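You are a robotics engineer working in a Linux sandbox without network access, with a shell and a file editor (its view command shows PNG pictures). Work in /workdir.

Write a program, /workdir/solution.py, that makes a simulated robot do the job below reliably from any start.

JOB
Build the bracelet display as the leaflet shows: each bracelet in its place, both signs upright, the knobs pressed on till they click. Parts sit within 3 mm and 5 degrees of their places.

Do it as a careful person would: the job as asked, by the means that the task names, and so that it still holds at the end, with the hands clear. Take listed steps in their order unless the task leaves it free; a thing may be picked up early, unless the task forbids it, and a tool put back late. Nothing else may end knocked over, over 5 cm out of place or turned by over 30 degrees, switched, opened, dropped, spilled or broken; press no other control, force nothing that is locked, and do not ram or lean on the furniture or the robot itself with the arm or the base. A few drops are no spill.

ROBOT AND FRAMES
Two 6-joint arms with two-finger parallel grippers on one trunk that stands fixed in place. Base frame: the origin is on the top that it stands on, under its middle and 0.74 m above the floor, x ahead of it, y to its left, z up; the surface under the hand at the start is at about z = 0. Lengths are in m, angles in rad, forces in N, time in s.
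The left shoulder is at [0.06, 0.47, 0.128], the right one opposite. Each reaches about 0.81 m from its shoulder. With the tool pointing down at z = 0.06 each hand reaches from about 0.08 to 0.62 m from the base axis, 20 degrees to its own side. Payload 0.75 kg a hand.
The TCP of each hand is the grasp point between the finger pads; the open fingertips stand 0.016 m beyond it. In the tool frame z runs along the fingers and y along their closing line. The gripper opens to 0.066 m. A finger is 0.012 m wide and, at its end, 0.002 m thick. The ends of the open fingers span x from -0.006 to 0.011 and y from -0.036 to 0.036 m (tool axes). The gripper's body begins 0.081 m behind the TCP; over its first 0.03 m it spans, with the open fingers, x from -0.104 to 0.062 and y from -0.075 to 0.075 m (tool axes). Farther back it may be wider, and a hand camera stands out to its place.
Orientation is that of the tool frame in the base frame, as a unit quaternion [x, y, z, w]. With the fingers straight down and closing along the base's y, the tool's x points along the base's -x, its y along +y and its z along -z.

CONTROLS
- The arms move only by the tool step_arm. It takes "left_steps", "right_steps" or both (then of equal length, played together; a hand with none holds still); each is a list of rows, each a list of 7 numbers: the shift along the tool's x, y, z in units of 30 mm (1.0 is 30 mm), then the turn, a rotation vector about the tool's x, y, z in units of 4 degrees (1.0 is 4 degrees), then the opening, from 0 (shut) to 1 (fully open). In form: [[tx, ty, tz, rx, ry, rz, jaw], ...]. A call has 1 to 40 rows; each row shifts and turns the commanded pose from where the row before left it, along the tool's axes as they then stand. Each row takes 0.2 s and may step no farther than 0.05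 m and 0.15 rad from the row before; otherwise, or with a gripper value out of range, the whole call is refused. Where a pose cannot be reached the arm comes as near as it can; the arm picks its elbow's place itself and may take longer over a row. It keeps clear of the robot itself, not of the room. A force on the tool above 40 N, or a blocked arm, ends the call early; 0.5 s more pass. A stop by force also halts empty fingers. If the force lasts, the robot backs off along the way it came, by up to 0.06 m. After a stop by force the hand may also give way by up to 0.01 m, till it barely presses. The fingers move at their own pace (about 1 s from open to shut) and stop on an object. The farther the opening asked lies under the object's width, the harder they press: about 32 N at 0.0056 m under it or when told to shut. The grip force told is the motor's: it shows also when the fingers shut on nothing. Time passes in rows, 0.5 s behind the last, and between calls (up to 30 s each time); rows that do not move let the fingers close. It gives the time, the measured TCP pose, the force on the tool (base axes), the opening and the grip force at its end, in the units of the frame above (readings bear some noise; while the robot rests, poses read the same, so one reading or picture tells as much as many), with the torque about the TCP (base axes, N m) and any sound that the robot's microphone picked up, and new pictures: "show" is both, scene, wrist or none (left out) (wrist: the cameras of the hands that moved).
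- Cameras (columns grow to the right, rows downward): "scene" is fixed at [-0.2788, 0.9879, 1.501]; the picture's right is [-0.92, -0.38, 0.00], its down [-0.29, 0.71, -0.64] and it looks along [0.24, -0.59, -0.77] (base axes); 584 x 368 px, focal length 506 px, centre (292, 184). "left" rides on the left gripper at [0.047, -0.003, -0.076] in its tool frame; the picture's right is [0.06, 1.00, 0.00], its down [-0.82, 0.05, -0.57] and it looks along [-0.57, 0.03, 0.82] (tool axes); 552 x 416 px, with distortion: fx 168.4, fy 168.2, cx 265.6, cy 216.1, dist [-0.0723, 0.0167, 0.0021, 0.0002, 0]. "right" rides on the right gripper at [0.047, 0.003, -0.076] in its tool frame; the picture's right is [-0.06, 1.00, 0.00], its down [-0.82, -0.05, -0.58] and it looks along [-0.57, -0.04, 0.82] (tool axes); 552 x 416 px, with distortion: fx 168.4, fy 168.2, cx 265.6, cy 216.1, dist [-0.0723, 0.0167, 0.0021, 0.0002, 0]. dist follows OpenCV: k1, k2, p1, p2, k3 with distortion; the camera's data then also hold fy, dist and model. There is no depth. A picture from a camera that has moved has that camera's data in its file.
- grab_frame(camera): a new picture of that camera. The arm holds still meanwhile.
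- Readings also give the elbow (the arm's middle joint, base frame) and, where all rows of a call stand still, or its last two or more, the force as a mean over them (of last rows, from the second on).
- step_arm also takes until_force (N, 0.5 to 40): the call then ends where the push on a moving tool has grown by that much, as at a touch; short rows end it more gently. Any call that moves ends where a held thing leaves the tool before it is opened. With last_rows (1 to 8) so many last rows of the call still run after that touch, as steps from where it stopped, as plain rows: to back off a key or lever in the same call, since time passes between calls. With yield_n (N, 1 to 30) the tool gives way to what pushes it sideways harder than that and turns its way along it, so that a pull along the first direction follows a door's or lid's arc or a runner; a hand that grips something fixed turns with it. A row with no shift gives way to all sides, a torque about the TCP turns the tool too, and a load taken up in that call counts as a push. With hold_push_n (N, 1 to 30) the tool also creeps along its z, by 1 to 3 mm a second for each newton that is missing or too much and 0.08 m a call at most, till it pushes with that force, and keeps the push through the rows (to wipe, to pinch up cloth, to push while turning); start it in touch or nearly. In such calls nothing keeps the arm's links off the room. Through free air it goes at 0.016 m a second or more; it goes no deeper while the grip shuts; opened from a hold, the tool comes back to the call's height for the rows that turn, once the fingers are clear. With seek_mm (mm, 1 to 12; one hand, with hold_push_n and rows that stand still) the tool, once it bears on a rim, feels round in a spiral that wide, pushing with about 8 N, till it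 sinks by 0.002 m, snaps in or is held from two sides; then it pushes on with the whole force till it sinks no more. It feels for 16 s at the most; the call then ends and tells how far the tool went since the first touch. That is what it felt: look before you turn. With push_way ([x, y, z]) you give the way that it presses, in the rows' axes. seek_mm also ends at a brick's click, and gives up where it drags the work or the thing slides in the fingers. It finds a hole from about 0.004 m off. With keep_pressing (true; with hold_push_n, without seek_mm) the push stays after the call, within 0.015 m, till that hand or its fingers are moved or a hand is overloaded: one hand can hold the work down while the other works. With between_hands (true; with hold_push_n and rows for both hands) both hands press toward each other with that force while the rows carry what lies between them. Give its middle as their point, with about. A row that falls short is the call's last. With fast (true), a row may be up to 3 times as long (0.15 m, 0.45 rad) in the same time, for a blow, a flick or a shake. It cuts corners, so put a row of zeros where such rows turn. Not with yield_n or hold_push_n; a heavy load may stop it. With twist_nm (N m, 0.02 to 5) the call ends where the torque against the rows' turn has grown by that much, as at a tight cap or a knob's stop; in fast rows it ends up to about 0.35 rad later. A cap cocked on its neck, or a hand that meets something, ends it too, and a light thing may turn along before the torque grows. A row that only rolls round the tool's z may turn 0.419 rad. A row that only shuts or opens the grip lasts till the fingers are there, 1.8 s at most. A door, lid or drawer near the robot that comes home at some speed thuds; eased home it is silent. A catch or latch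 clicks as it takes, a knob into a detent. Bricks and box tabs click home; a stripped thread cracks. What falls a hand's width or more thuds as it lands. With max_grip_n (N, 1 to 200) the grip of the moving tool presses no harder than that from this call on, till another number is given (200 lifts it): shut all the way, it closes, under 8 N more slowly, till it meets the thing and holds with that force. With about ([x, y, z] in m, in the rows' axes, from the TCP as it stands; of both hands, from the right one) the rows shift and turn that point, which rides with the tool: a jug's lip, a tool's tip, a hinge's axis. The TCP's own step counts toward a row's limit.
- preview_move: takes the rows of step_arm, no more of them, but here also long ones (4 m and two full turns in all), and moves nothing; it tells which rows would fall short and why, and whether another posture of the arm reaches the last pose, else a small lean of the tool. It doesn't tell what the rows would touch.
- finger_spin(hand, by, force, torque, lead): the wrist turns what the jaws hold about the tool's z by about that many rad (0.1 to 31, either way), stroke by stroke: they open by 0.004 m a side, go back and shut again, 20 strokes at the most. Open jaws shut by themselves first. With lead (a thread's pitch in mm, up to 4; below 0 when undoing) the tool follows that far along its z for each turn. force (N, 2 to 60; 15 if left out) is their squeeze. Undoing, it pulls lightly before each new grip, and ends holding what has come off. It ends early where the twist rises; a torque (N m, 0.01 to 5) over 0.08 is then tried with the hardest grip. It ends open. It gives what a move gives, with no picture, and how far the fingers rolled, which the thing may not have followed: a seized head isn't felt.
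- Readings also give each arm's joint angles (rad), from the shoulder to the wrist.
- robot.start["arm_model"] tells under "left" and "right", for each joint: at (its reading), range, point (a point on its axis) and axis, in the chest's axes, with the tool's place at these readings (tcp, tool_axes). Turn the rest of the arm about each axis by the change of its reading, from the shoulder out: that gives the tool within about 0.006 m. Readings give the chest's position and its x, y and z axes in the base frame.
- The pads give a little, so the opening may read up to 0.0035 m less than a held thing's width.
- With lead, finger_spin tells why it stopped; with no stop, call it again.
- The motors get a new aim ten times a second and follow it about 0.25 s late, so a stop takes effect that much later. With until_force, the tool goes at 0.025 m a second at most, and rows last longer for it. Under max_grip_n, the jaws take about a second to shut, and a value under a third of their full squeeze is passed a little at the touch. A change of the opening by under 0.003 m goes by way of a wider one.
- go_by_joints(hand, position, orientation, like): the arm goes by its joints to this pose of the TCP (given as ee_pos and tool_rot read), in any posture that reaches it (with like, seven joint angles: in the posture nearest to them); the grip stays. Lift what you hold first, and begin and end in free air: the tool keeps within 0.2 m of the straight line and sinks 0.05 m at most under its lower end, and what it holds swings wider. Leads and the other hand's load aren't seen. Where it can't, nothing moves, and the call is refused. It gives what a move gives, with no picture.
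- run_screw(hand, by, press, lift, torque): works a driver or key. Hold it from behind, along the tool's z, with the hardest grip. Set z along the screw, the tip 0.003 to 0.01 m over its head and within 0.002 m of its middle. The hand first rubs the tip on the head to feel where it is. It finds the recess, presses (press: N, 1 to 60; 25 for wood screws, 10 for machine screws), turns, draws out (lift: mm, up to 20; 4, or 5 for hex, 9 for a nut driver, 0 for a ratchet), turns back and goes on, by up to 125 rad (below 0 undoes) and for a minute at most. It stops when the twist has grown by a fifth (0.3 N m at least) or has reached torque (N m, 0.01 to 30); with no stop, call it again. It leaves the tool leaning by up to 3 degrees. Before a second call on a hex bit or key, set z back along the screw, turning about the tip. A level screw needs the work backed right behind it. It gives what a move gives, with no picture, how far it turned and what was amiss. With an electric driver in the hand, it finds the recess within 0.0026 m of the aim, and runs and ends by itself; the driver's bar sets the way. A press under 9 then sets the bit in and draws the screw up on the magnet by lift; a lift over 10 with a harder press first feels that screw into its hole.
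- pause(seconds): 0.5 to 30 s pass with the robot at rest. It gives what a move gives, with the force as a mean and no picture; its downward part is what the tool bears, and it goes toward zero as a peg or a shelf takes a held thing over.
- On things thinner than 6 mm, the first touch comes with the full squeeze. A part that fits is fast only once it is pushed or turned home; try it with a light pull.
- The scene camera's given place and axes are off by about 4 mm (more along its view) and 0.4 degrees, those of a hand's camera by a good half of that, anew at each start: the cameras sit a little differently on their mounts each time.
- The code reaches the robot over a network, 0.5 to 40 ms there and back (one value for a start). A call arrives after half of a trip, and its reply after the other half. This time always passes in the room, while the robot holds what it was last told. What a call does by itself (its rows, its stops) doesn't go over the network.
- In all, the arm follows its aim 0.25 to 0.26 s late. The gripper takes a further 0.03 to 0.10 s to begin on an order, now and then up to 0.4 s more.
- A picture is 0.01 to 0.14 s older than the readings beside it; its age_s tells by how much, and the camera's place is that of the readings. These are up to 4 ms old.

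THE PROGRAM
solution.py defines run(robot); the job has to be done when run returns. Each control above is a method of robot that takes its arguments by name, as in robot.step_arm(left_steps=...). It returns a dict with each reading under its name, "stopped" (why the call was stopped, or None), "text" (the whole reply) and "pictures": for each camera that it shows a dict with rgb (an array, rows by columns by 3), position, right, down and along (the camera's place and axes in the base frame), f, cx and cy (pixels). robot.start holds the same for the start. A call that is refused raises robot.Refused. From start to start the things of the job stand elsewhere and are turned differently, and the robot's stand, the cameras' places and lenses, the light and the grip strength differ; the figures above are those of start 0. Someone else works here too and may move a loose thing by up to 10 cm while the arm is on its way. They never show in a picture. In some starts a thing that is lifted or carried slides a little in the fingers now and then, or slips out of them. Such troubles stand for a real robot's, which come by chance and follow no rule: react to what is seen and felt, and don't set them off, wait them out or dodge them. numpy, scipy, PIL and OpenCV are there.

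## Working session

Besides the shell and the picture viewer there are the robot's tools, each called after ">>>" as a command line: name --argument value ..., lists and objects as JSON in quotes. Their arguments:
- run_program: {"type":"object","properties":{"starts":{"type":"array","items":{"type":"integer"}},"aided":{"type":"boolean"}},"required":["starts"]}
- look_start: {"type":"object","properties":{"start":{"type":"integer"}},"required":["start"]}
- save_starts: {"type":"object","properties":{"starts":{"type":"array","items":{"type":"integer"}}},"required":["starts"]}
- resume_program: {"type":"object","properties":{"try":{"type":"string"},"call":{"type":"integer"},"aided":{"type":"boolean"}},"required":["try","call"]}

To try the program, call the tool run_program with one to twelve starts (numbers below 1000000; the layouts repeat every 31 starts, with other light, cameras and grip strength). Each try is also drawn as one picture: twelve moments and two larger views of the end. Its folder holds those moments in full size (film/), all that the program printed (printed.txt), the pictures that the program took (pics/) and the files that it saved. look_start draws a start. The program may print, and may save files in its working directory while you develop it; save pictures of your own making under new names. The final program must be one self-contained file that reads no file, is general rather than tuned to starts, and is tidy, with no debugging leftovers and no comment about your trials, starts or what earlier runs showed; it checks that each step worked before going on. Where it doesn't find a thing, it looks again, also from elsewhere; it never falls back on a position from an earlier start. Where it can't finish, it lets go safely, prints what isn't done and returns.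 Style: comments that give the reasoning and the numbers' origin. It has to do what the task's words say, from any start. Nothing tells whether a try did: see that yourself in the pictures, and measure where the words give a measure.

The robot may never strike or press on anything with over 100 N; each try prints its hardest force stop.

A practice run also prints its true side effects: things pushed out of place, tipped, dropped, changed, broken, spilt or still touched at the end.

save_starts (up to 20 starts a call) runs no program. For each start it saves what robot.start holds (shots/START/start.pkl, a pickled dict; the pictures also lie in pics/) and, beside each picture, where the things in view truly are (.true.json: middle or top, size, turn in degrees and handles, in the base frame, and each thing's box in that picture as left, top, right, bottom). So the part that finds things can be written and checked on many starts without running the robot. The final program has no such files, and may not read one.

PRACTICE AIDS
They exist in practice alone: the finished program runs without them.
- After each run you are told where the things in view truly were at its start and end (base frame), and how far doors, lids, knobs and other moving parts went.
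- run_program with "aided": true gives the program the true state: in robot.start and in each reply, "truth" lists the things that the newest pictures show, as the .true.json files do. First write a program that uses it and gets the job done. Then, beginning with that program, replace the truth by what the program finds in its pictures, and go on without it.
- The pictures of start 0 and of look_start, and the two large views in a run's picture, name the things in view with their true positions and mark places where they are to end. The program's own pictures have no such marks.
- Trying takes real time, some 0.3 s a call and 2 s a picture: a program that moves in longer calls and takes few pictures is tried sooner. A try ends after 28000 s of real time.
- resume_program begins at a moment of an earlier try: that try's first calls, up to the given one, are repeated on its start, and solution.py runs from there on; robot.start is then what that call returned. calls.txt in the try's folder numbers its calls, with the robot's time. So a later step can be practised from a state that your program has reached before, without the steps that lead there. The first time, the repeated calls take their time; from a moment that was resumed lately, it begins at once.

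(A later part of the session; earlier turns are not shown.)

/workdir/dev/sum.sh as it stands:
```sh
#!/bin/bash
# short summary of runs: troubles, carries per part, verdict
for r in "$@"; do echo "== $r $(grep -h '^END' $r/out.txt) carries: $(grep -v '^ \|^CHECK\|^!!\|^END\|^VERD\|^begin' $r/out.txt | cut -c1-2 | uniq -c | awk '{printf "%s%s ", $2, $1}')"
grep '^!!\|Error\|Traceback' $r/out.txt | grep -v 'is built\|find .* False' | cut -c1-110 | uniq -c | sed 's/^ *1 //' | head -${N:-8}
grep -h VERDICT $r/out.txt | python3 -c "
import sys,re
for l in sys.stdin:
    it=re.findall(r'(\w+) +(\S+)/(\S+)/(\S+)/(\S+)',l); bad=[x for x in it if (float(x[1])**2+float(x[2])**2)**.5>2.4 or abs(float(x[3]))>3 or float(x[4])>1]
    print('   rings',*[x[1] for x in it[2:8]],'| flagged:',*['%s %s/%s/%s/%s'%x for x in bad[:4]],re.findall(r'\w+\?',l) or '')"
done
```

>>> run_program --starts '[64,66,98,38,39,40,42,44,45,46]' --aided true

```text
start 64: the program ran to its end; ended at 1142 s after 941 calls; force stops 1, the hardest at 40 N; side effects: none; picture: runs/028_start64/film.png
truly, at the start (base frame, m): display base middle [0.36, -0.08, 0.022], turned -90.0 degrees; display roll middle [0.366, 0.209, 0.049], turned 172.0 degrees; display roll middle [0.475, -0.104, 0.049], turned 64.0 degrees; purple bracelet middle [0.074, -0.25, 0.009], turned 64.0 degrees; teal bracelet middle [0.17, 0.088, 0.009], turned 51.0 degrees; pink bracelet middle [0.187, -0.211, 0.009], turned -85.0 degrees; yellow bracelet middle [0.499, 0.211, 0.009], turned -175.0 degrees; white bracelet middle [0.422, 0.104, 0.009], turned -105.0 degrees; grey bracelet middle [0.34, -0.269, 0.009], turned 3.0 degrees; top bar middle [0.15, -0.103, 0.019], turned -17.0 degrees; header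 sign middle [0.27, -0.388, 0.035], turned -102.0 degrees; price sign middle [0.212, -0.376, 0.03], turned -102.0 degrees; brass knob middle [0.305, 0.244, 0.011], turned -178.0 degrees; brass knob middle [0.192, 0.194, 0.011], turned 84.0 degrees; bar rest middle [0.184, -0.059, 0.006], turned -69.0 degrees; hand crank middle [0.404, 0.32, 0.031], turned -180.0 degrees
truly, at the end (base frame, m): display base middle [0.36, -0.08, 0.022], turned -90.0 degrees; display roll middle [0.374, -0.018, 0.071], turned 175.0 degrees; display roll middle [0.374, -0.142, 0.071], turned 60.0 degrees; purple bracelet middle [0.371, -0.019, 0.031], turned -155.0 degrees; teal bracelet middle [0.371, -0.141, 0.031], turned 155.0 degrees; pink bracelet middle [0.371, -0.017, 0.049], turned -180.0 degrees; yellow bracelet middle [0.372, -0.142, 0.049], turned 180.0 degrees; white bracelet middle [0.37, -0.016, 0.067], turned 155.0 degrees; grey bracelet middle [0.371, -0.143, 0.067], turned -154.0 degrees; top bar middle [0.374, -0.08, 0.11], turned -90.0 degrees; header sign middle [0.27, -0.388, 0.035], turned -102.0 degrees; price sign middle [0.212, -0.376, 0.03], turned -102.0 degrees; brass knob middle [0.336, 0.241, 0.011], turned -157.0 degrees; brass knob middle [0.192, 0.194, 0.011], turned 84.0 degrees; sign holder middle [0.241, -0.382, 0.01], turned -102.0 degrees; cover plate middle [0.26, 0.397, 0.013], turned -90.0 degrees

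start 66: the program ran to its end; ended at 920 s after 766 calls; force stops 0; side effects: none; picture: runs/028_start66/film.png
truly, at the start (base frame, m): display base middle [0.36, -0.08, 0.022], turned -90.0 degrees; display roll middle [0.449, 0.222, 0.049], turned -43.0 degrees; display roll middle [0.502, -0.41, 0.049], turned 95.0 degrees; purple bracelet middle [0.405, -0.41, 0.009], turned 94.0 degrees; teal bracelet middle [0.215, 0.06, 0.009], turned 73.0 degrees; pink bracelet middle [0.411, -0.256, 0.009], turned -167.0 degrees; yellow bracelet middle [0.463, 0.102, 0.009], turned 123.0 degrees; white bracelet middle [0.136, 0.208, 0.009], turned 43.0 degrees; grey bracelet middle [0.21, -0.206, 0.009], turned 23.0 degrees; top bar middle [0.474, -0.105, 0.01], turned 71.0 degrees; header sign middle [0.297, -0.384, 0.035], turned -79.0 degrees; price sign middle [0.238, -0.396, 0.03], turned -79.0 degrees; brass knob middle [0.322, 0.139, 0.011], turned 57.0 degrees; brass knob middle [0.134, 0.028, 0.011], turned -180.0 degrees; hand crank middle [0.404, 0.32, 0.031], turned -180.0 degrees; bar rest middle [0.21, -0.08, 0.006], turned -90.0 degrees
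truly, at the end (base frame, m): display base middle [0.36, -0.08, 0.022], turned -90.0 degrees; display roll middle [0.374, -0.018, 0.071], turned -46.0 degrees; display roll middle [0.373, -0.142, 0.071], turned 89.0 degrees; purple bracelet middle [0.371, -0.02, 0.031], turned -155.0 degrees; teal bracelet middle [0.371, -0.14, 0.031], turned 153.0 degrees; pink bracelet middle [0.374, -0.016, 0.049], turned 179.0 degrees; yellow bracelet middle [0.37, -0.142, 0.049], turned 179.0 degrees; white bracelet middle [0.371, -0.018, 0.067], turned 155.0 degrees; grey bracelet middle [0.371, -0.143, 0.067], turned -155.0 degrees; top bar middle [0.374, -0.08, 0.11], turned 90.0 degrees; header sign middle [0.374, -0.079, 0.135], turned 90.0 degrees; price sign middle [0.315, -0.081, 0.042], turned 90.0 degrees; brass knob middle [0.374, -0.018, 0.121], turned 84.0 degrees; brass knob middle [0.373, -0.142, 0.121], turned 122.0 degrees; sign holder middle [0.269, -0.39, 0.01], turned -79.0 degrees; cover plate middle [0.26, 0.397, 0.013], turned -90.0 degrees

start 98: the program ran to its end; ended at 1058 s after 878 calls; force stops 0; side effects: none; picture: runs/028_start98/film.png
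truly, at the start (base frame, m): display base middle [0.299, -0.08, 0.022], turned -92.0 degrees; display roll middle [0.491, 0.248, 0.049], turned 133.0 degrees; display roll middle [0.416, -0.114, 0.049], turned 60.0 degrees; purple bracelet middle [0.031, -0.245, 0.009], turned 112.0 degrees; teal bracelet middle [0.161, -0.195, 0.009], turned -133.0 degrees; pink bracelet middle [0.349, -0.329, 0.009], turned -142.0 degrees; yellow bracelet middle [0.386, 0.15, 0.009], turned 24.0 degrees; white bracelet middle [0.137, 0.075, 0.009], turned 112.0 degrees; grey bracelet middle [0.382, -0.463, 0.009], turned -118.0 degrees; top bar middle [0.111, 0.211, 0.01], turned 41.0 degrees; header sign middle [0.233, -0.345, 0.035], turned -99.0 degrees; price sign middle [0.174, -0.335, 0.03], turned -99.0 degrees; brass knob middle [0.081, -0.01, 0.011], turned -74.0 degrees; brass knob middle [0.409, -0.045, 0.011], turned 46.0 degrees; bar rest middle [0.16, -0.08, 0.006], turned -90.0 degrees; hand crank middle [0.354, 0.32, 0.031], turned -180.0 degrees
truly, at the end (base frame, m): display base middle [0.299, -0.08, 0.022], turned -92.0 degrees; display roll middle [0.315, -0.019, 0.071], turned 56.0 degrees; display roll middle [0.31, -0.143, 0.071], turned 47.0 degrees; purple bracelet middle [0.313, -0.021, 0.031], turned -156.0 degrees; teal bracelet middle [0.31, -0.143, 0.031], turned 152.0 degrees; pink bracelet middle [0.314, -0.018, 0.049], turned 178.0 degrees; yellow bracelet middle [0.309, -0.142, 0.049], turned 177.0 degrees; white bracelet middle [0.313, -0.018, 0.067], turned 153.0 degrees; grey bracelet middle [0.309, -0.143, 0.067], turned -157.0 degrees; top bar middle [0.312, -0.081, 0.11], turned -92.0 degrees; header sign middle [0.312, -0.081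, 0.135], turned 88.0 degrees; price sign middle [0.255, -0.079, 0.042], turned 88.0 degrees; brass knob middle [0.315, -0.019, 0.121], turned -144.0 degrees; brass knob middle [0.31, -0.143, 0.121], turned 40.0 degrees; cord hook middle [0.34, 0.425, 0.029], turned -90.0 degrees; cord hook middle [0.34, 0.475, 0.029], turned -90.0 degrees

start 38: the program ran to its end; ended at 929 s after 754 calls; force stops 0; side effects: none; picture: runs/028_start38/film.png
truly, at the start (base frame, m): display base middle [0.406, -0.085, 0.022], turned -107.0 degrees; display roll middle [0.496, 0.262, 0.049], turned -56.0 degrees; display roll middle [0.274, -0.476, 0.049], turned 51.0 degrees; purple bracelet middle [0.247, -0.192, 0.009], turned 24.0 degrees; teal bracelet middle [0.202, 0.159, 0.009], turned 90.0 degrees; pink bracelet middle [0.446, -0.402, 0.009], turned -76.0 degrees; yellow bracelet middle [0.435, 0.162, 0.009], turned -9.0 degrees; white bracelet middle [0.322, 0.149, 0.009], turned 44.0 degrees; grey bracelet middle [0.418, -0.302, 0.009], turned 162.0 degrees; top bar middle [0.187, -0.008, 0.016], turned -3.0 degrees; header sign middle [0.241, -0.363, 0.035], turned -95.0 degrees; price sign middle [0.181, -0.358, 0.03], turned -95.0 degrees; brass knob middle [0.483, 0.083, 0.011], turned 172.0 degrees; brass knob middle [0.126, 0.164, 0.011], turned 38.0 degrees; sign holder middle [0.211, -0.361, 0.01], turned -95.0 degrees; bar rest middle [0.199, -0.074, 0.006], turned -105.0 degrees
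truly, at the end (base frame, m): display base middle [0.407, -0.085, 0.022], turned -107.0 degrees; display roll middle [0.438, -0.03, 0.071], turned -38.0 degrees; display roll middle [0.402, -0.149, 0.071], turned 40.0 degrees; purple bracelet middle [0.436, -0.03, 0.031], turned -172.0 degrees; teal bracelet middle [0.398, -0.145, 0.031], turned 139.0 degrees; pink bracelet middle [0.437, -0.029, 0.049], turned 163.0 degrees; yellow bracelet middle [0.399, -0.147, 0.049], turned 163.0 degrees; white bracelet middle [0.436, -0.028, 0.067], turned 138.0 degrees; grey bracelet middle [0.399, -0.149, 0.067], turned -172.0 degrees; top bar middle [0.42, -0.089, 0.11], turned 73.0 degrees; header sign middle [0.42, -0.088, 0.135], turned 73.0 degrees; price sign middle [0.365, -0.071, 0.042], turned 73.0 degrees; brass knob middle [0.402, -0.149, 0.121], turned -28.0 degrees; brass knob middle [0.438, -0.03, 0.121], turned 21.0 degrees; cover plate middle [0.26, 0.397, 0.013], turned -90.0 degrees; sign holder middle [0.212, -0.361, 0.01], turned -95.0 degrees

start 39: the program ran to its end; ended at 1038 s after 819 calls; force stops 0; side effects: none; picture: runs/028_start39/film.png
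truly, at the start (base frame, m): display base middle [0.402, -0.116, 0.022], turned -112.0 degrees; display roll middle [0.357, 0.2, 0.049], turned -88.0 degrees; display roll middle [0.04, -0.311, 0.049], turned -103.0 degrees; purple bracelet middle [0.111, -0.165, 0.009], turned 67.0 degrees; teal bracelet middle [0.108, 0.062, 0.009], turned -84.0 degrees; pink bracelet middle [0.548, -0.337, 0.009], turned 33.0 degrees; yellow bracelet middle [0.338, 0.095, 0.009], turned -166.0 degrees; white bracelet middle [0.231, 0.087, 0.009], turned 56.0 degrees; grey bracelet middle [0.329, -0.362, 0.009], turned 162.0 degrees; top bar middle [0.181, -0.056, 0.017], turned -174.0 degrees; header sign middle [0.211, -0.289, 0.035], turned -89.0 degrees; price sign middle [0.151, -0.29, 0.03], turned -89.0 degrees; brass knob middle [0.387, 0.273, 0.011], turned 82.0 degrees; brass knob middle [0.127, 0.134, 0.011], turned 70.0 degrees; bar rest middle [0.21, -0.08, 0.006], turned -90.0 degrees; hand crank middle [0.404, 0.32, 0.031], turned -180.0 degrees
truly, at the end (base frame, m): display base middle [0.403, -0.115, 0.022], turned -112.0 degrees; display roll middle [0.439, -0.063, 0.071], turned -52.0 degrees; display roll middle [0.393, -0.178, 0.071], turned -88.0 degrees; purple bracelet middle [0.434, -0.063, 0.031], turned -172.0 degrees; teal bracelet middle [0.389, -0.175, 0.031], turned 135.0 degrees; pink bracelet middle [0.434, -0.063, 0.049], turned 162.0 degrees; yellow bracelet middle [0.39, -0.175, 0.049], turned 158.0 degrees; white bracelet middle [0.441, -0.062, 0.067], turned 147.0 degrees; grey bracelet middle [0.329, -0.362, 0.009], turned 162.0 degrees; top bar middle [0.181, -0.056, 0.017], turned -174.0 degrees; header sign middle [0.211, -0.289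, 0.035], turned -89.0 degrees; price sign middle [0.151, -0.29, 0.03], turned -89.0 degrees; brass knob middle [0.387, 0.273, 0.011], turned 82.0 degrees; brass knob middle [0.127, 0.134, 0.011], turned 70.0 degrees; cover plate middle [0.26, 0.397, 0.013], turned -90.0 degrees; cord hook middle [0.39, 0.425, 0.029], turned -90.0 degrees

start 40: the program ran to its end; ended at 922 s after 707 calls; force stops 4, the hardest at 41 N; side effects: none; picture: runs/028_start40/film.png
truly, at the start (base frame, m): display base middle [0.354, -0.078, 0.022], turned -90.0 degrees; display roll middle [0.469, -0.035, 0.049], turned -99.0 degrees; display roll middle [0.354, -0.29, 0.049], turned -13.0 degrees; purple bracelet middle [0.064, -0.234, 0.009], turned 154.0 degrees; teal bracelet middle [0.156, 0.083, 0.009], turned -148.0 degrees; pink bracelet middle [0.473, -0.182, 0.009], turned -88.0 degrees; yellow bracelet middle [0.02, 0.143, 0.009], turned 149.0 degrees; white bracelet middle [0.299, 0.179, 0.009], turned -116.0 degrees; grey bracelet middle [0.193, -0.447, 0.009], turned 105.0 degrees; top bar middle [0.185, -0.119, 0.017], turned 158.0 degrees; header sign middle [0.262, -0.264, 0.035], turned -101.0 degrees; price sign middle [0.203, -0.253, 0.03], turned -101.0 degrees; brass knob middle [0.426, 0.123, 0.011], turned -74.0 degrees; brass knob middle [0.414, 0.243, 0.011], turned -84.0 degrees; bar rest middle [0.226, -0.103, 0.006], turned -87.0 degrees; sign holder middle [0.232, -0.258, 0.01], turned -101.0 degrees
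truly, at the end (base frame, m): display base middle [0.354, -0.078, 0.022], turned -90.0 degrees; display roll middle [0.367, -0.015, 0.071], turned -84.0 degrees; display roll middle [0.368, -0.139, 0.071], turned -6.0 degrees; purple bracelet middle [0.364, -0.017, 0.031], turned -155.0 degrees; teal bracelet middle [0.366, -0.138, 0.031], turned 154.0 degrees; pink bracelet middle [0.365, -0.015, 0.049], turned -180.0 degrees; yellow bracelet middle [0.365, -0.139, 0.049], turned -178.0 degrees; white bracelet middle [0.365, -0.016, 0.067], turned 156.0 degrees; grey bracelet middle [0.365, -0.14, 0.067], turned -154.0 degrees; top bar middle [0.368, -0.077, 0.11], turned 90.0 degrees; header sign middle [0.368, -0.078, 0.135], turned 90.0 degrees; price sign middle [0.31, -0.078, 0.042], turned 90.0 degrees; brass knob middle [0.368, -0.139, 0.121], turned -42.0 degrees; brass knob middle [0.367, -0.015, 0.121], turned 126.0 degrees; cover plate middle [0.26, 0.397, 0.013], turned -90.0 degrees; cord hook middle [0.39, 0.375, 0.029], turned -90.0 degrees

start 42: the program ran to its end; ended at 939 s after 759 calls; force stops 0; side effects: none; picture: runs/028_start42/film.png
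truly, at the start (base frame, m): display base middle [0.36, -0.13, 0.022], turned -90.0 degrees; display roll middle [0.464, -0.139, 0.049], turned -11.0 degrees; display roll middle [0.328, -0.32, 0.049], turned -158.0 degrees; purple bracelet middle [0.14, -0.248, 0.009], turned 109.0 degrees; teal bracelet middle [0.385, 0.147, 0.009], turned 125.0 degrees; pink bracelet middle [0.403, -0.319, 0.009], turned 93.0 degrees; yellow bracelet middle [0.257, 0.059, 0.009], turned 34.0 degrees; white bracelet middle [0.081, -0.131, 0.009], turned -169.0 degrees; grey bracelet middle [0.393, -0.462, 0.009], turned 151.0 degrees; top bar middle [0.21, -0.13, 0.022], turned -90.0 degrees; header sign middle [0.244, -0.402, 0.035], turned -100.0 degrees; price sign middle [0.185, -0.392, 0.03], turned -100.0 degrees; brass knob middle [0.461, 0.006, 0.011], turned -18.0 degrees; brass knob middle [0.268, -0.051, 0.011], turned 6.0 degrees; bar rest middle [0.21, -0.13, 0.006], turned -90.0 degrees; sign holder middle [0.215, -0.397, 0.01], turned -100.0 degrees
truly, at the end (base frame, m): display base middle [0.36, -0.13, 0.022], turned -90.0 degrees; display roll middle [0.373, -0.068, 0.071], turned -9.0 degrees; display roll middle [0.374, -0.192, 0.071], turned -161.0 degrees; purple bracelet middle [0.372, -0.07, 0.031], turned -155.0 degrees; teal bracelet middle [0.372, -0.191, 0.031], turned 155.0 degrees; pink bracelet middle [0.372, -0.069, 0.049], turned -179.0 degrees; yellow bracelet middle [0.371, -0.193, 0.049], turned 179.0 degrees; white bracelet middle [0.371, -0.067, 0.067], turned 155.0 degrees; grey bracelet middle [0.372, -0.192, 0.067], turned -155.0 degrees; top bar middle [0.374, -0.13, 0.11], turned 90.0 degrees; header sign middle [0.375, -0.13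, 0.135], turned 90.0 degrees; price sign middle [0.316, -0.131, 0.042], turned 90.0 degrees; brass knob middle [0.373, -0.068, 0.121], turned -20.0 degrees; brass knob middle [0.374, -0.192, 0.121], turned 35.0 degrees; sign holder middle [0.217, -0.396, 0.01], turned -100.0 degrees; cord hook middle [0.39, 0.425, 0.029], turned -90.0 degrees

start 44: the program ran to its end; ended at 880 s after 733 calls; force stops 0; side effects: none; picture: runs/028_start44/film.png
truly, at the start (base frame, m): display base middle [0.376, -0.083, 0.022], turned -90.0 degrees; display roll middle [0.156, 0.245, 0.049], turned 173.0 degrees; display roll middle [0.451, -0.396, 0.049], turned 126.0 degrees; purple bracelet middle [0.061, -0.249, 0.009], turned 1.0 degrees; teal bracelet middle [0.138, 0.058, 0.009], turned -118.0 degrees; pink bracelet middle [0.449, -0.267, 0.009], turned 178.0 degrees; yellow bracelet middle [0.427, 0.12, 0.009], turned -4.0 degrees; white bracelet middle [0.312, 0.115, 0.009], turned 26.0 degrees; grey bracelet middle [0.325, -0.267, 0.009], turned 31.0 degrees; top bar middle [0.121, -0.108, 0.01], turned -120.0 degrees; header sign middle [0.259, -0.375, 0.035], turned -70.0 degrees; price sign middle [0.203, -0.396, 0.03], turned -70.0 degrees; brass knob middle [0.427, 0.254, 0.011], turned 4.0 degrees; brass knob middle [0.276, 0.217, 0.011], turned -139.0 degrees; bar rest middle [0.188, -0.153, 0.006], turned -61.0 degrees; hand crank middle [0.404, 0.32, 0.031], turned -180.0 degrees
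truly, at the end (base frame, m): display base middle [0.376, -0.083, 0.022], turned -90.0 degrees; display roll middle [0.389, -0.021, 0.071], turned -162.0 degrees; display roll middle [0.389, -0.145, 0.071], turned 129.0 degrees; purple bracelet middle [0.387, -0.022, 0.031], turned -154.0 degrees; teal bracelet middle [0.387, -0.143, 0.031], turned 155.0 degrees; pink bracelet middle [0.386, -0.02, 0.049], turned -179.0 degrees; yellow bracelet middle [0.388, -0.144, 0.049], turned -180.0 degrees; white bracelet middle [0.386, -0.019, 0.067], turned 155.0 degrees; grey bracelet middle [0.387, -0.145, 0.067], turned -155.0 degrees; top bar middle [0.39, -0.083, 0.11], turned 90.0 degrees; header sign middle [0.39, -0.082, 0.138], turned 90.0 degrees; price sign middle [0.331, -0.082, 0.042], turned 90.0 degrees; brass knob middle [0.389, -0.021, 0.121], turned -148.0 degrees; brass knob middle [0.389, -0.145, 0.121], turned -142.0 degrees; cover plate middle [0.26, 0.397, 0.013], turned -90.0 degrees; sign holder middle [0.232, -0.385, 0.01], turned -70.0 degrees

start 45: the program ran to its end; ended at 970 s after 645 calls; force stops 0; side effects: none; picture: runs/028_start45/film.png
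truly, at the start (base frame, m): display base middle [0.336, -0.084, 0.022], turned -94.0 degrees; display roll middle [0.466, 0.105, 0.049], turned 95.0 degrees; display roll middle [0.46, -0.048, 0.049], turned 171.0 degrees; purple bracelet middle [0.104, -0.207, 0.009], turned -97.0 degrees; teal bracelet middle [0.205, 0.019, 0.009], turned 26.0 degrees; pink bracelet middle [0.445, -0.265, 0.009], turned 121.0 degrees; yellow bracelet middle [0.36, 0.17, 0.009], turned 177.0 degrees; white bracelet middle [0.576, 0.2, 0.009], turned -44.0 degrees; grey bracelet middle [0.409, -0.435, 0.009], turned -159.0 degrees; top bar middle [0.195, -0.147, 0.022], turned -91.0 degrees; header sign middle [0.34, -0.313, 0.035], turned -114.0 degrees; price sign middle [0.285, -0.288, 0.03], turned -114.0 degrees; brass knob middle [0.124, -0.037, 0.011], turned 134.0 degrees; brass knob middle [0.405, 0.092, 0.011], turned 158.0 degrees; sign holder middle [0.312, -0.3, 0.01], turned -114.0 degrees; bar rest middle [0.195, -0.147, 0.006], turned -91.0 degrees
truly, at the end (base frame, m): display base middle [0.336, -0.084, 0.022], turned -94.0 degrees; display roll middle [0.354, -0.023, 0.071], turned 76.0 degrees; display roll middle [0.345, -0.147, 0.071], turned -178.0 degrees; purple bracelet middle [0.352, -0.024, 0.031], turned -159.0 degrees; teal bracelet middle [0.342, -0.145, 0.031], turned 151.0 degrees; pink bracelet middle [0.35, -0.023, 0.049], turned 176.0 degrees; yellow bracelet middle [0.342, -0.147, 0.049], turned 176.0 degrees; white bracelet middle [0.574, 0.2, 0.009], turned -49.0 degrees; grey bracelet middle [0.409, -0.435, 0.009], turned -159.0 degrees; top bar middle [0.195, -0.147, 0.022], turned -91.0 degrees; header sign middle [0.34, -0.313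, 0.035], turned -114.0 degrees; price sign middle [0.285, -0.288, 0.03], turned -114.0 degrees; brass knob middle [0.124, -0.037, 0.011], turned 134.0 degrees; brass knob middle [0.405, 0.092, 0.011], turned 158.0 degrees; cover plate middle [0.26, 0.397, 0.013], turned -90.0 degrees; cord hook middle [0.39, 0.475, 0.029], turned -90.0 degrees

start 46: the program ran to its end; ended at 900 s after 738 calls; force stops 0; side effects: none; picture: runs/028_start46/film.png
truly, at the start (base frame, m): display base middle [0.336, -0.08, 0.022], turned -86.0 degrees; display roll middle [0.09, 0.094, 0.049], turned 143.0 degrees; display roll middle [0.481, -0.104, 0.049], turned -152.0 degrees; purple bracelet middle [0.203, -0.253, 0.009], turned 48.0 degrees; teal bracelet middle [0.131, 0.278, 0.009], turned 113.0 degrees; pink bracelet middle [0.475, -0.2, 0.009], turned 101.0 degrees; yellow bracelet middle [0.295, 0.192, 0.009], turned 27.0 degrees; white bracelet middle [0.478, 0.184, 0.009], turned 169.0 degrees; grey bracelet middle [0.354, -0.341, 0.009], turned 101.0 degrees; top bar middle [0.172, 0.007, 0.022], turned 100.0 degrees; header sign middle [0.241, -0.365, 0.035], turned -84.0 degrees; price sign middle [0.181, -0.371, 0.03], turned -84.0 degrees; brass knob middle [0.38, 0.196, 0.011], turned -83.0 degrees; brass knob middle [0.44, 0.012, 0.011], turned -142.0 degrees; bar rest middle [0.196, -0.024, 0.006], turned -77.0 degrees; hand crank middle [0.404, 0.32, 0.031], turned -180.0 degrees
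truly, at the end (base frame, m): display base middle [0.336, -0.08, 0.022], turned -86.0 degrees; display roll middle [0.346, -0.018, 0.071], turned 140.0 degrees; display roll middle [0.354, -0.141, 0.071], turned -146.0 degrees; purple bracelet middle [0.344, -0.017, 0.031], turned -151.0 degrees; teal bracelet middle [0.351, -0.14, 0.031], turned 157.0 degrees; pink bracelet middle [0.343, -0.018, 0.049], turned -177.0 degrees; yellow bracelet middle [0.351, -0.141, 0.049], turned -176.0 degrees; white bracelet middle [0.343, -0.016, 0.067], turned 158.0 degrees; grey bracelet middle [0.352, -0.143, 0.067], turned -151.0 degrees; top bar middle [0.351, -0.079, 0.11], turned 94.0 degrees; header sign middle [0.351, -0.078, 0.135], turned 94.0 degrees; price sign middle [0.292, -0.084, 0.042], turned 93.0 degrees; brass knob middle [0.346, -0.018, 0.121], turned -39.0 degrees; brass knob middle [0.354, -0.141, 0.121], turned -139.0 degrees; cover plate middle [0.26, 0.397, 0.013], turned -90.0 degrees; sign holder middle [0.208, -0.369, 0.01], turned -84.0 degrees
```

```bash
cd /workdir; dev/sum.sh runs/028*
```

```text
== runs/028_start38 END t 928.9 cpu 94 carries: di2 pu1 te2 pi1 ye3 wh1 gr3 to1 br3 pr1 he2 
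!! teal bracelet: it has been moved
!! grey bracelet: it isn't where it was
!! find grey bracelet [316.4 -305.2 0.0] T[-5.8 -0.4 -0.1]y162
   rings 0.5 2.4 1.4 0.6 0.4 0.4 | flagged: 
== runs/028_start39 END t 1038.4 cpu 98 carries: di2 pu1 te3 pi2 ye2 wh9 
!! teal bracelet: it has been moved
!! white bracelet: it has been moved
      3 !! white bracelet: it isn't where it was
!! Giving up: the white bracelet won't go into its place.
!! Not done: white bracelet, grey bracelet, top bar, brass knob, brass knob, price sign, header sign
   rings 2.2 1.7 2.6 1.6 4.4 195.0 | flagged: purp 2.2/0/5/0 pink 2.6/0/4/0 whit 4.4/0/14/0 grey 195.0/-58/-21/0 
== runs/028_start40 END t 922.4 cpu 175 carries: di2 pu1 te1 pi1 ye1 wh2 gr8 to1 br2 pr1 he1 
!! grey bracelet: stopped in row 1 (right hand): the force on the tool passed its limit at 41 N (the readings 
      2 !! grey bracelet: stopped in row 1 (right hand): the force on the tool passed its limit at 40 N (the readings 
!! grey bracelet: stopped in row 1 (right hand): the force on the tool passed its limit at 41 N (the readings 
   rings 1.3 1.0 1.0 1.1 1.2 1.3 | flagged: 
== runs/028_start42 END t 939.0 cpu 90 carries: di2 pu1 te1 pi4 ye1 wh3 gr3 to2 br2 pr1 he1 
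   rings 1.0 0.8 1.4 1.1 0.4 1.5 | flagged: 
== runs/028_start44 END t 879.6 cpu 82 carries: di2 pu1 te1 pi1 ye2 wh2 gr1 to1 br3 pr1 he2 
   rings 0.4 0.8 1.5 1.4 1.5 1.3 | flagged: head 1.0/0/0/5 
== runs/028_start45 END t 969.7 cpu 193 carries: di2 pu2 te2 pi1 ye3 wh9 
!! white bracelet: no clear way
!! white bracelet: it isn't where it was
!! find white bracelet [570.6 203.7 0.0] T[-0.9 1.3 1.6]y-0
!! white bracelet: it isn't where it was
!! find white bracelet [570.7 203.9 0.0] T[-1.0 1.0 1.6]y-1
!! white bracelet: it isn't where it was
!! find white bracelet [570.6 203.9 0.0] T[-0.9 1.1 1.6]y-2
!! white bracelet: it isn't where it was
   rings 0.5 1.1 1.3 0.8 313.4 294.6 | flagged: whit 313.4/-58/160/0 grey 294.6/-58/0/0 top 166.9/-88/3/0 bras 125.8/-110/-0/0 
== runs/028_start46 END t 899.6 cpu 86 carries: di2 pu1 te2 pi2 ye2 wh1 gr3 to1 br2 pr1 he1 
!! pink bracelet: it isn't where it was
!! find pink bracelet [453.1 -286.9 0.0] T[-0.2 -0.7 -2.5]y0
   rings 1.9 0.6 0.8 0.3 0.1 0.8 | flagged: 
== runs/028_start64 END t 1142.4 cpu 85 carries: di2 pu3 te2 pi1 ye2 wh1 gr1 to1 br9 
!! brass knob: stopped in row 8 (left hand): the held thing left the tool; the commanded pose is now the measu
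!! find brass knob [319.3 245.5 0.1] T[-2.0 -1.5 0.6]t90
!! brass knob: it doesn't go into its place
!! brass knob: it isn't where it was
!! find brass knob [345.8 243.5 0.5] T[-2.4 -0.7 0.7]t90
      4 !! brass knob: it doesn't go into its place
!! brass knob: stopped in row 1 (left hand): the force on the tool passed its limit at 40 N (the readings are 
!! brass knob: it doesn't go into its place
   rings 0.4 0.4 1.0 1.0 1.5 0.4 | flagged: bras 261.8/-115/-0/120 bras 382.1/-110/-0/0 pric 313.6/-12/-12/0 head 325.1/-100/-12/0 
== runs/028_start66 END t 919.9 cpu 86 carries: di2 pu1 te1 pi3 ye2 wh2 gr3 to1 br2 pr1 he1 
   rings 0.8 0.7 3.6 1.0 1.3 0.4 | flagged: pink 3.6/0/-1/0 
== runs/028_start98 END t 1058.3 cpu 91 carries: di3 pu1 te2 pi1 ye3 wh3 gr2 to1 br2 pr1 he2 
!! display roll: it isn't in the fingers
!! find display roll [494.6 243.7 -0.3] T[1.1 -2.5 0.8]
   rings 1.4 2.7 1.9 1.2 1.0 1.1 | flagged: teal 2.7/0/-1/0 
```

```bash
cd /workdir
sec(){ sed -n "/CHECKPOINT $2 /,/CHECKPOINT $(($2+1)) /p" runs/028_start$1/out.txt | grep -v 'CHECK\|VERD' | cut -c1-${3:-110}; }; echo 44; sec 44 12; echo 66; sec 66 4 | grep -v held
```

```text
44
header c668 r g0 y180 l-12 $0.3 
 look#116 0.95 [-0.5 0.2 0.7][0.1 -0.1 -0.1] T[-1.1 0.8 -0.7]y-0
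 last#117 0.95 [0.2 -0.4 -0.1][-0.0 -0.0 -0.0]
 held#118 0.98 w1.9 [0.5 0.1 0.2][-0.4 0.6 0.1]
 held#119 0.98  [-0.3 0.1 0.1][-0.2 -0.3 -0.2]
 held#120 0.89  [0.5 0.4 -0.1][-0.5 0.8 -0.2] T[-0.9 -1.9 1.6]y-1t1
 base#121 0.82 [-0.6 0.7 -0.3]
 feel 7 2
 release [-0.4 -0.1 1.8]
 base#122 0.75/0.73 [-0.7 0.3 -0.7]
 look#123 0.86 [-1.2 -3.1 0.7][-4.9 0.4 0.1] T[-2.3 0.1 2.0]y-0t5
header c703 r g0 y0 l24 $0.6 
 base#124 0.79/0.82 [1.0 -0.1 -0.5]
 look#125 0.89 [0.4 0.4 -0.2][0.0 -0.1 0.2] T[-1.9 0.1 2.4]y-0t5
 base#126 0.78 [0.2 -0.7 -0.3]
 held#127 0.92 w2.1 [-0.6 -0.2 0.2][-0.2 -0.1 0.2] T[-1.0 -0.1 4.7]y0t5
 held#128 0.90  [-1.0 -0.1 -3.4][0.3 0.3 -0.3] T[-1.1 -0.1 1.5]y-0t5
 held#129 0.92  [0.2 0.1 0.2][-0.1 0.1 0.2] T[-1.3 -0.6 1.7]y-0
 base#130 0.81 [-0.3 0.1 -0.3]
 feel 8 3
 release [1.2 1.5 2.1]
 base#131 0.71/0.80 [-0.0 -0.1 0.2]
 look#132 0.86 [1.4 0.3 0.3][-0.0 0.1 0.2] T[-0.0 1.1 3.1]y-0t5
!! The display is built.
END t 879.6 cpu 82
66
pink c229 r g0 y225 l12 $0.8 
 look#35 1.00 [-0.1 0.6 0.0][0.0 0.0 0.3] T[1.1 0.3 -0.8]y-0
 last#36 1.00 [-0.2 0.1 0.0][0.0 0.0 1.4]
 base#40 0.97 [-0.9 -0.0 0.0]
 release [0.1 -0.1 3.8]
 base#42 0.93/0.97 [0.7 0.3 -0.3]
 look#43 1.00 [0.0 -1.4 -0.0][0.0 0.0 0.0] T[1.8 1.7 -0.4]y-0
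pink c279 r g0 y225 l24 $1.4 
 base#44 0.96/0.99 [-0.6 -0.0 -0.6]
 look#45 1.00 [-1.2 -0.2 0.0][0.0 0.0 0.0] T[2.3 1.9 -0.7]y0
 base#46 0.98 [-0.3 0.1 0.1]
 release [-0.3 0.1 4.5]
 base#49 0.92/0.99 [0.5 -0.3 0.1]
 look#50 1.00 [-1.2 -2.6 0.0][0.0 0.0 0.0] T[4.7 4.4 -0.1]y-1
pink c309 r g0 y225 l24 $1.5 
 base#51 0.97/0.99 [-0.0 -0.2 0.1]
 look#52 1.00 [1.2 1.6 -0.0][0.0 0.0 0.0] T[3.6 2.6 -0.0]y-1
```

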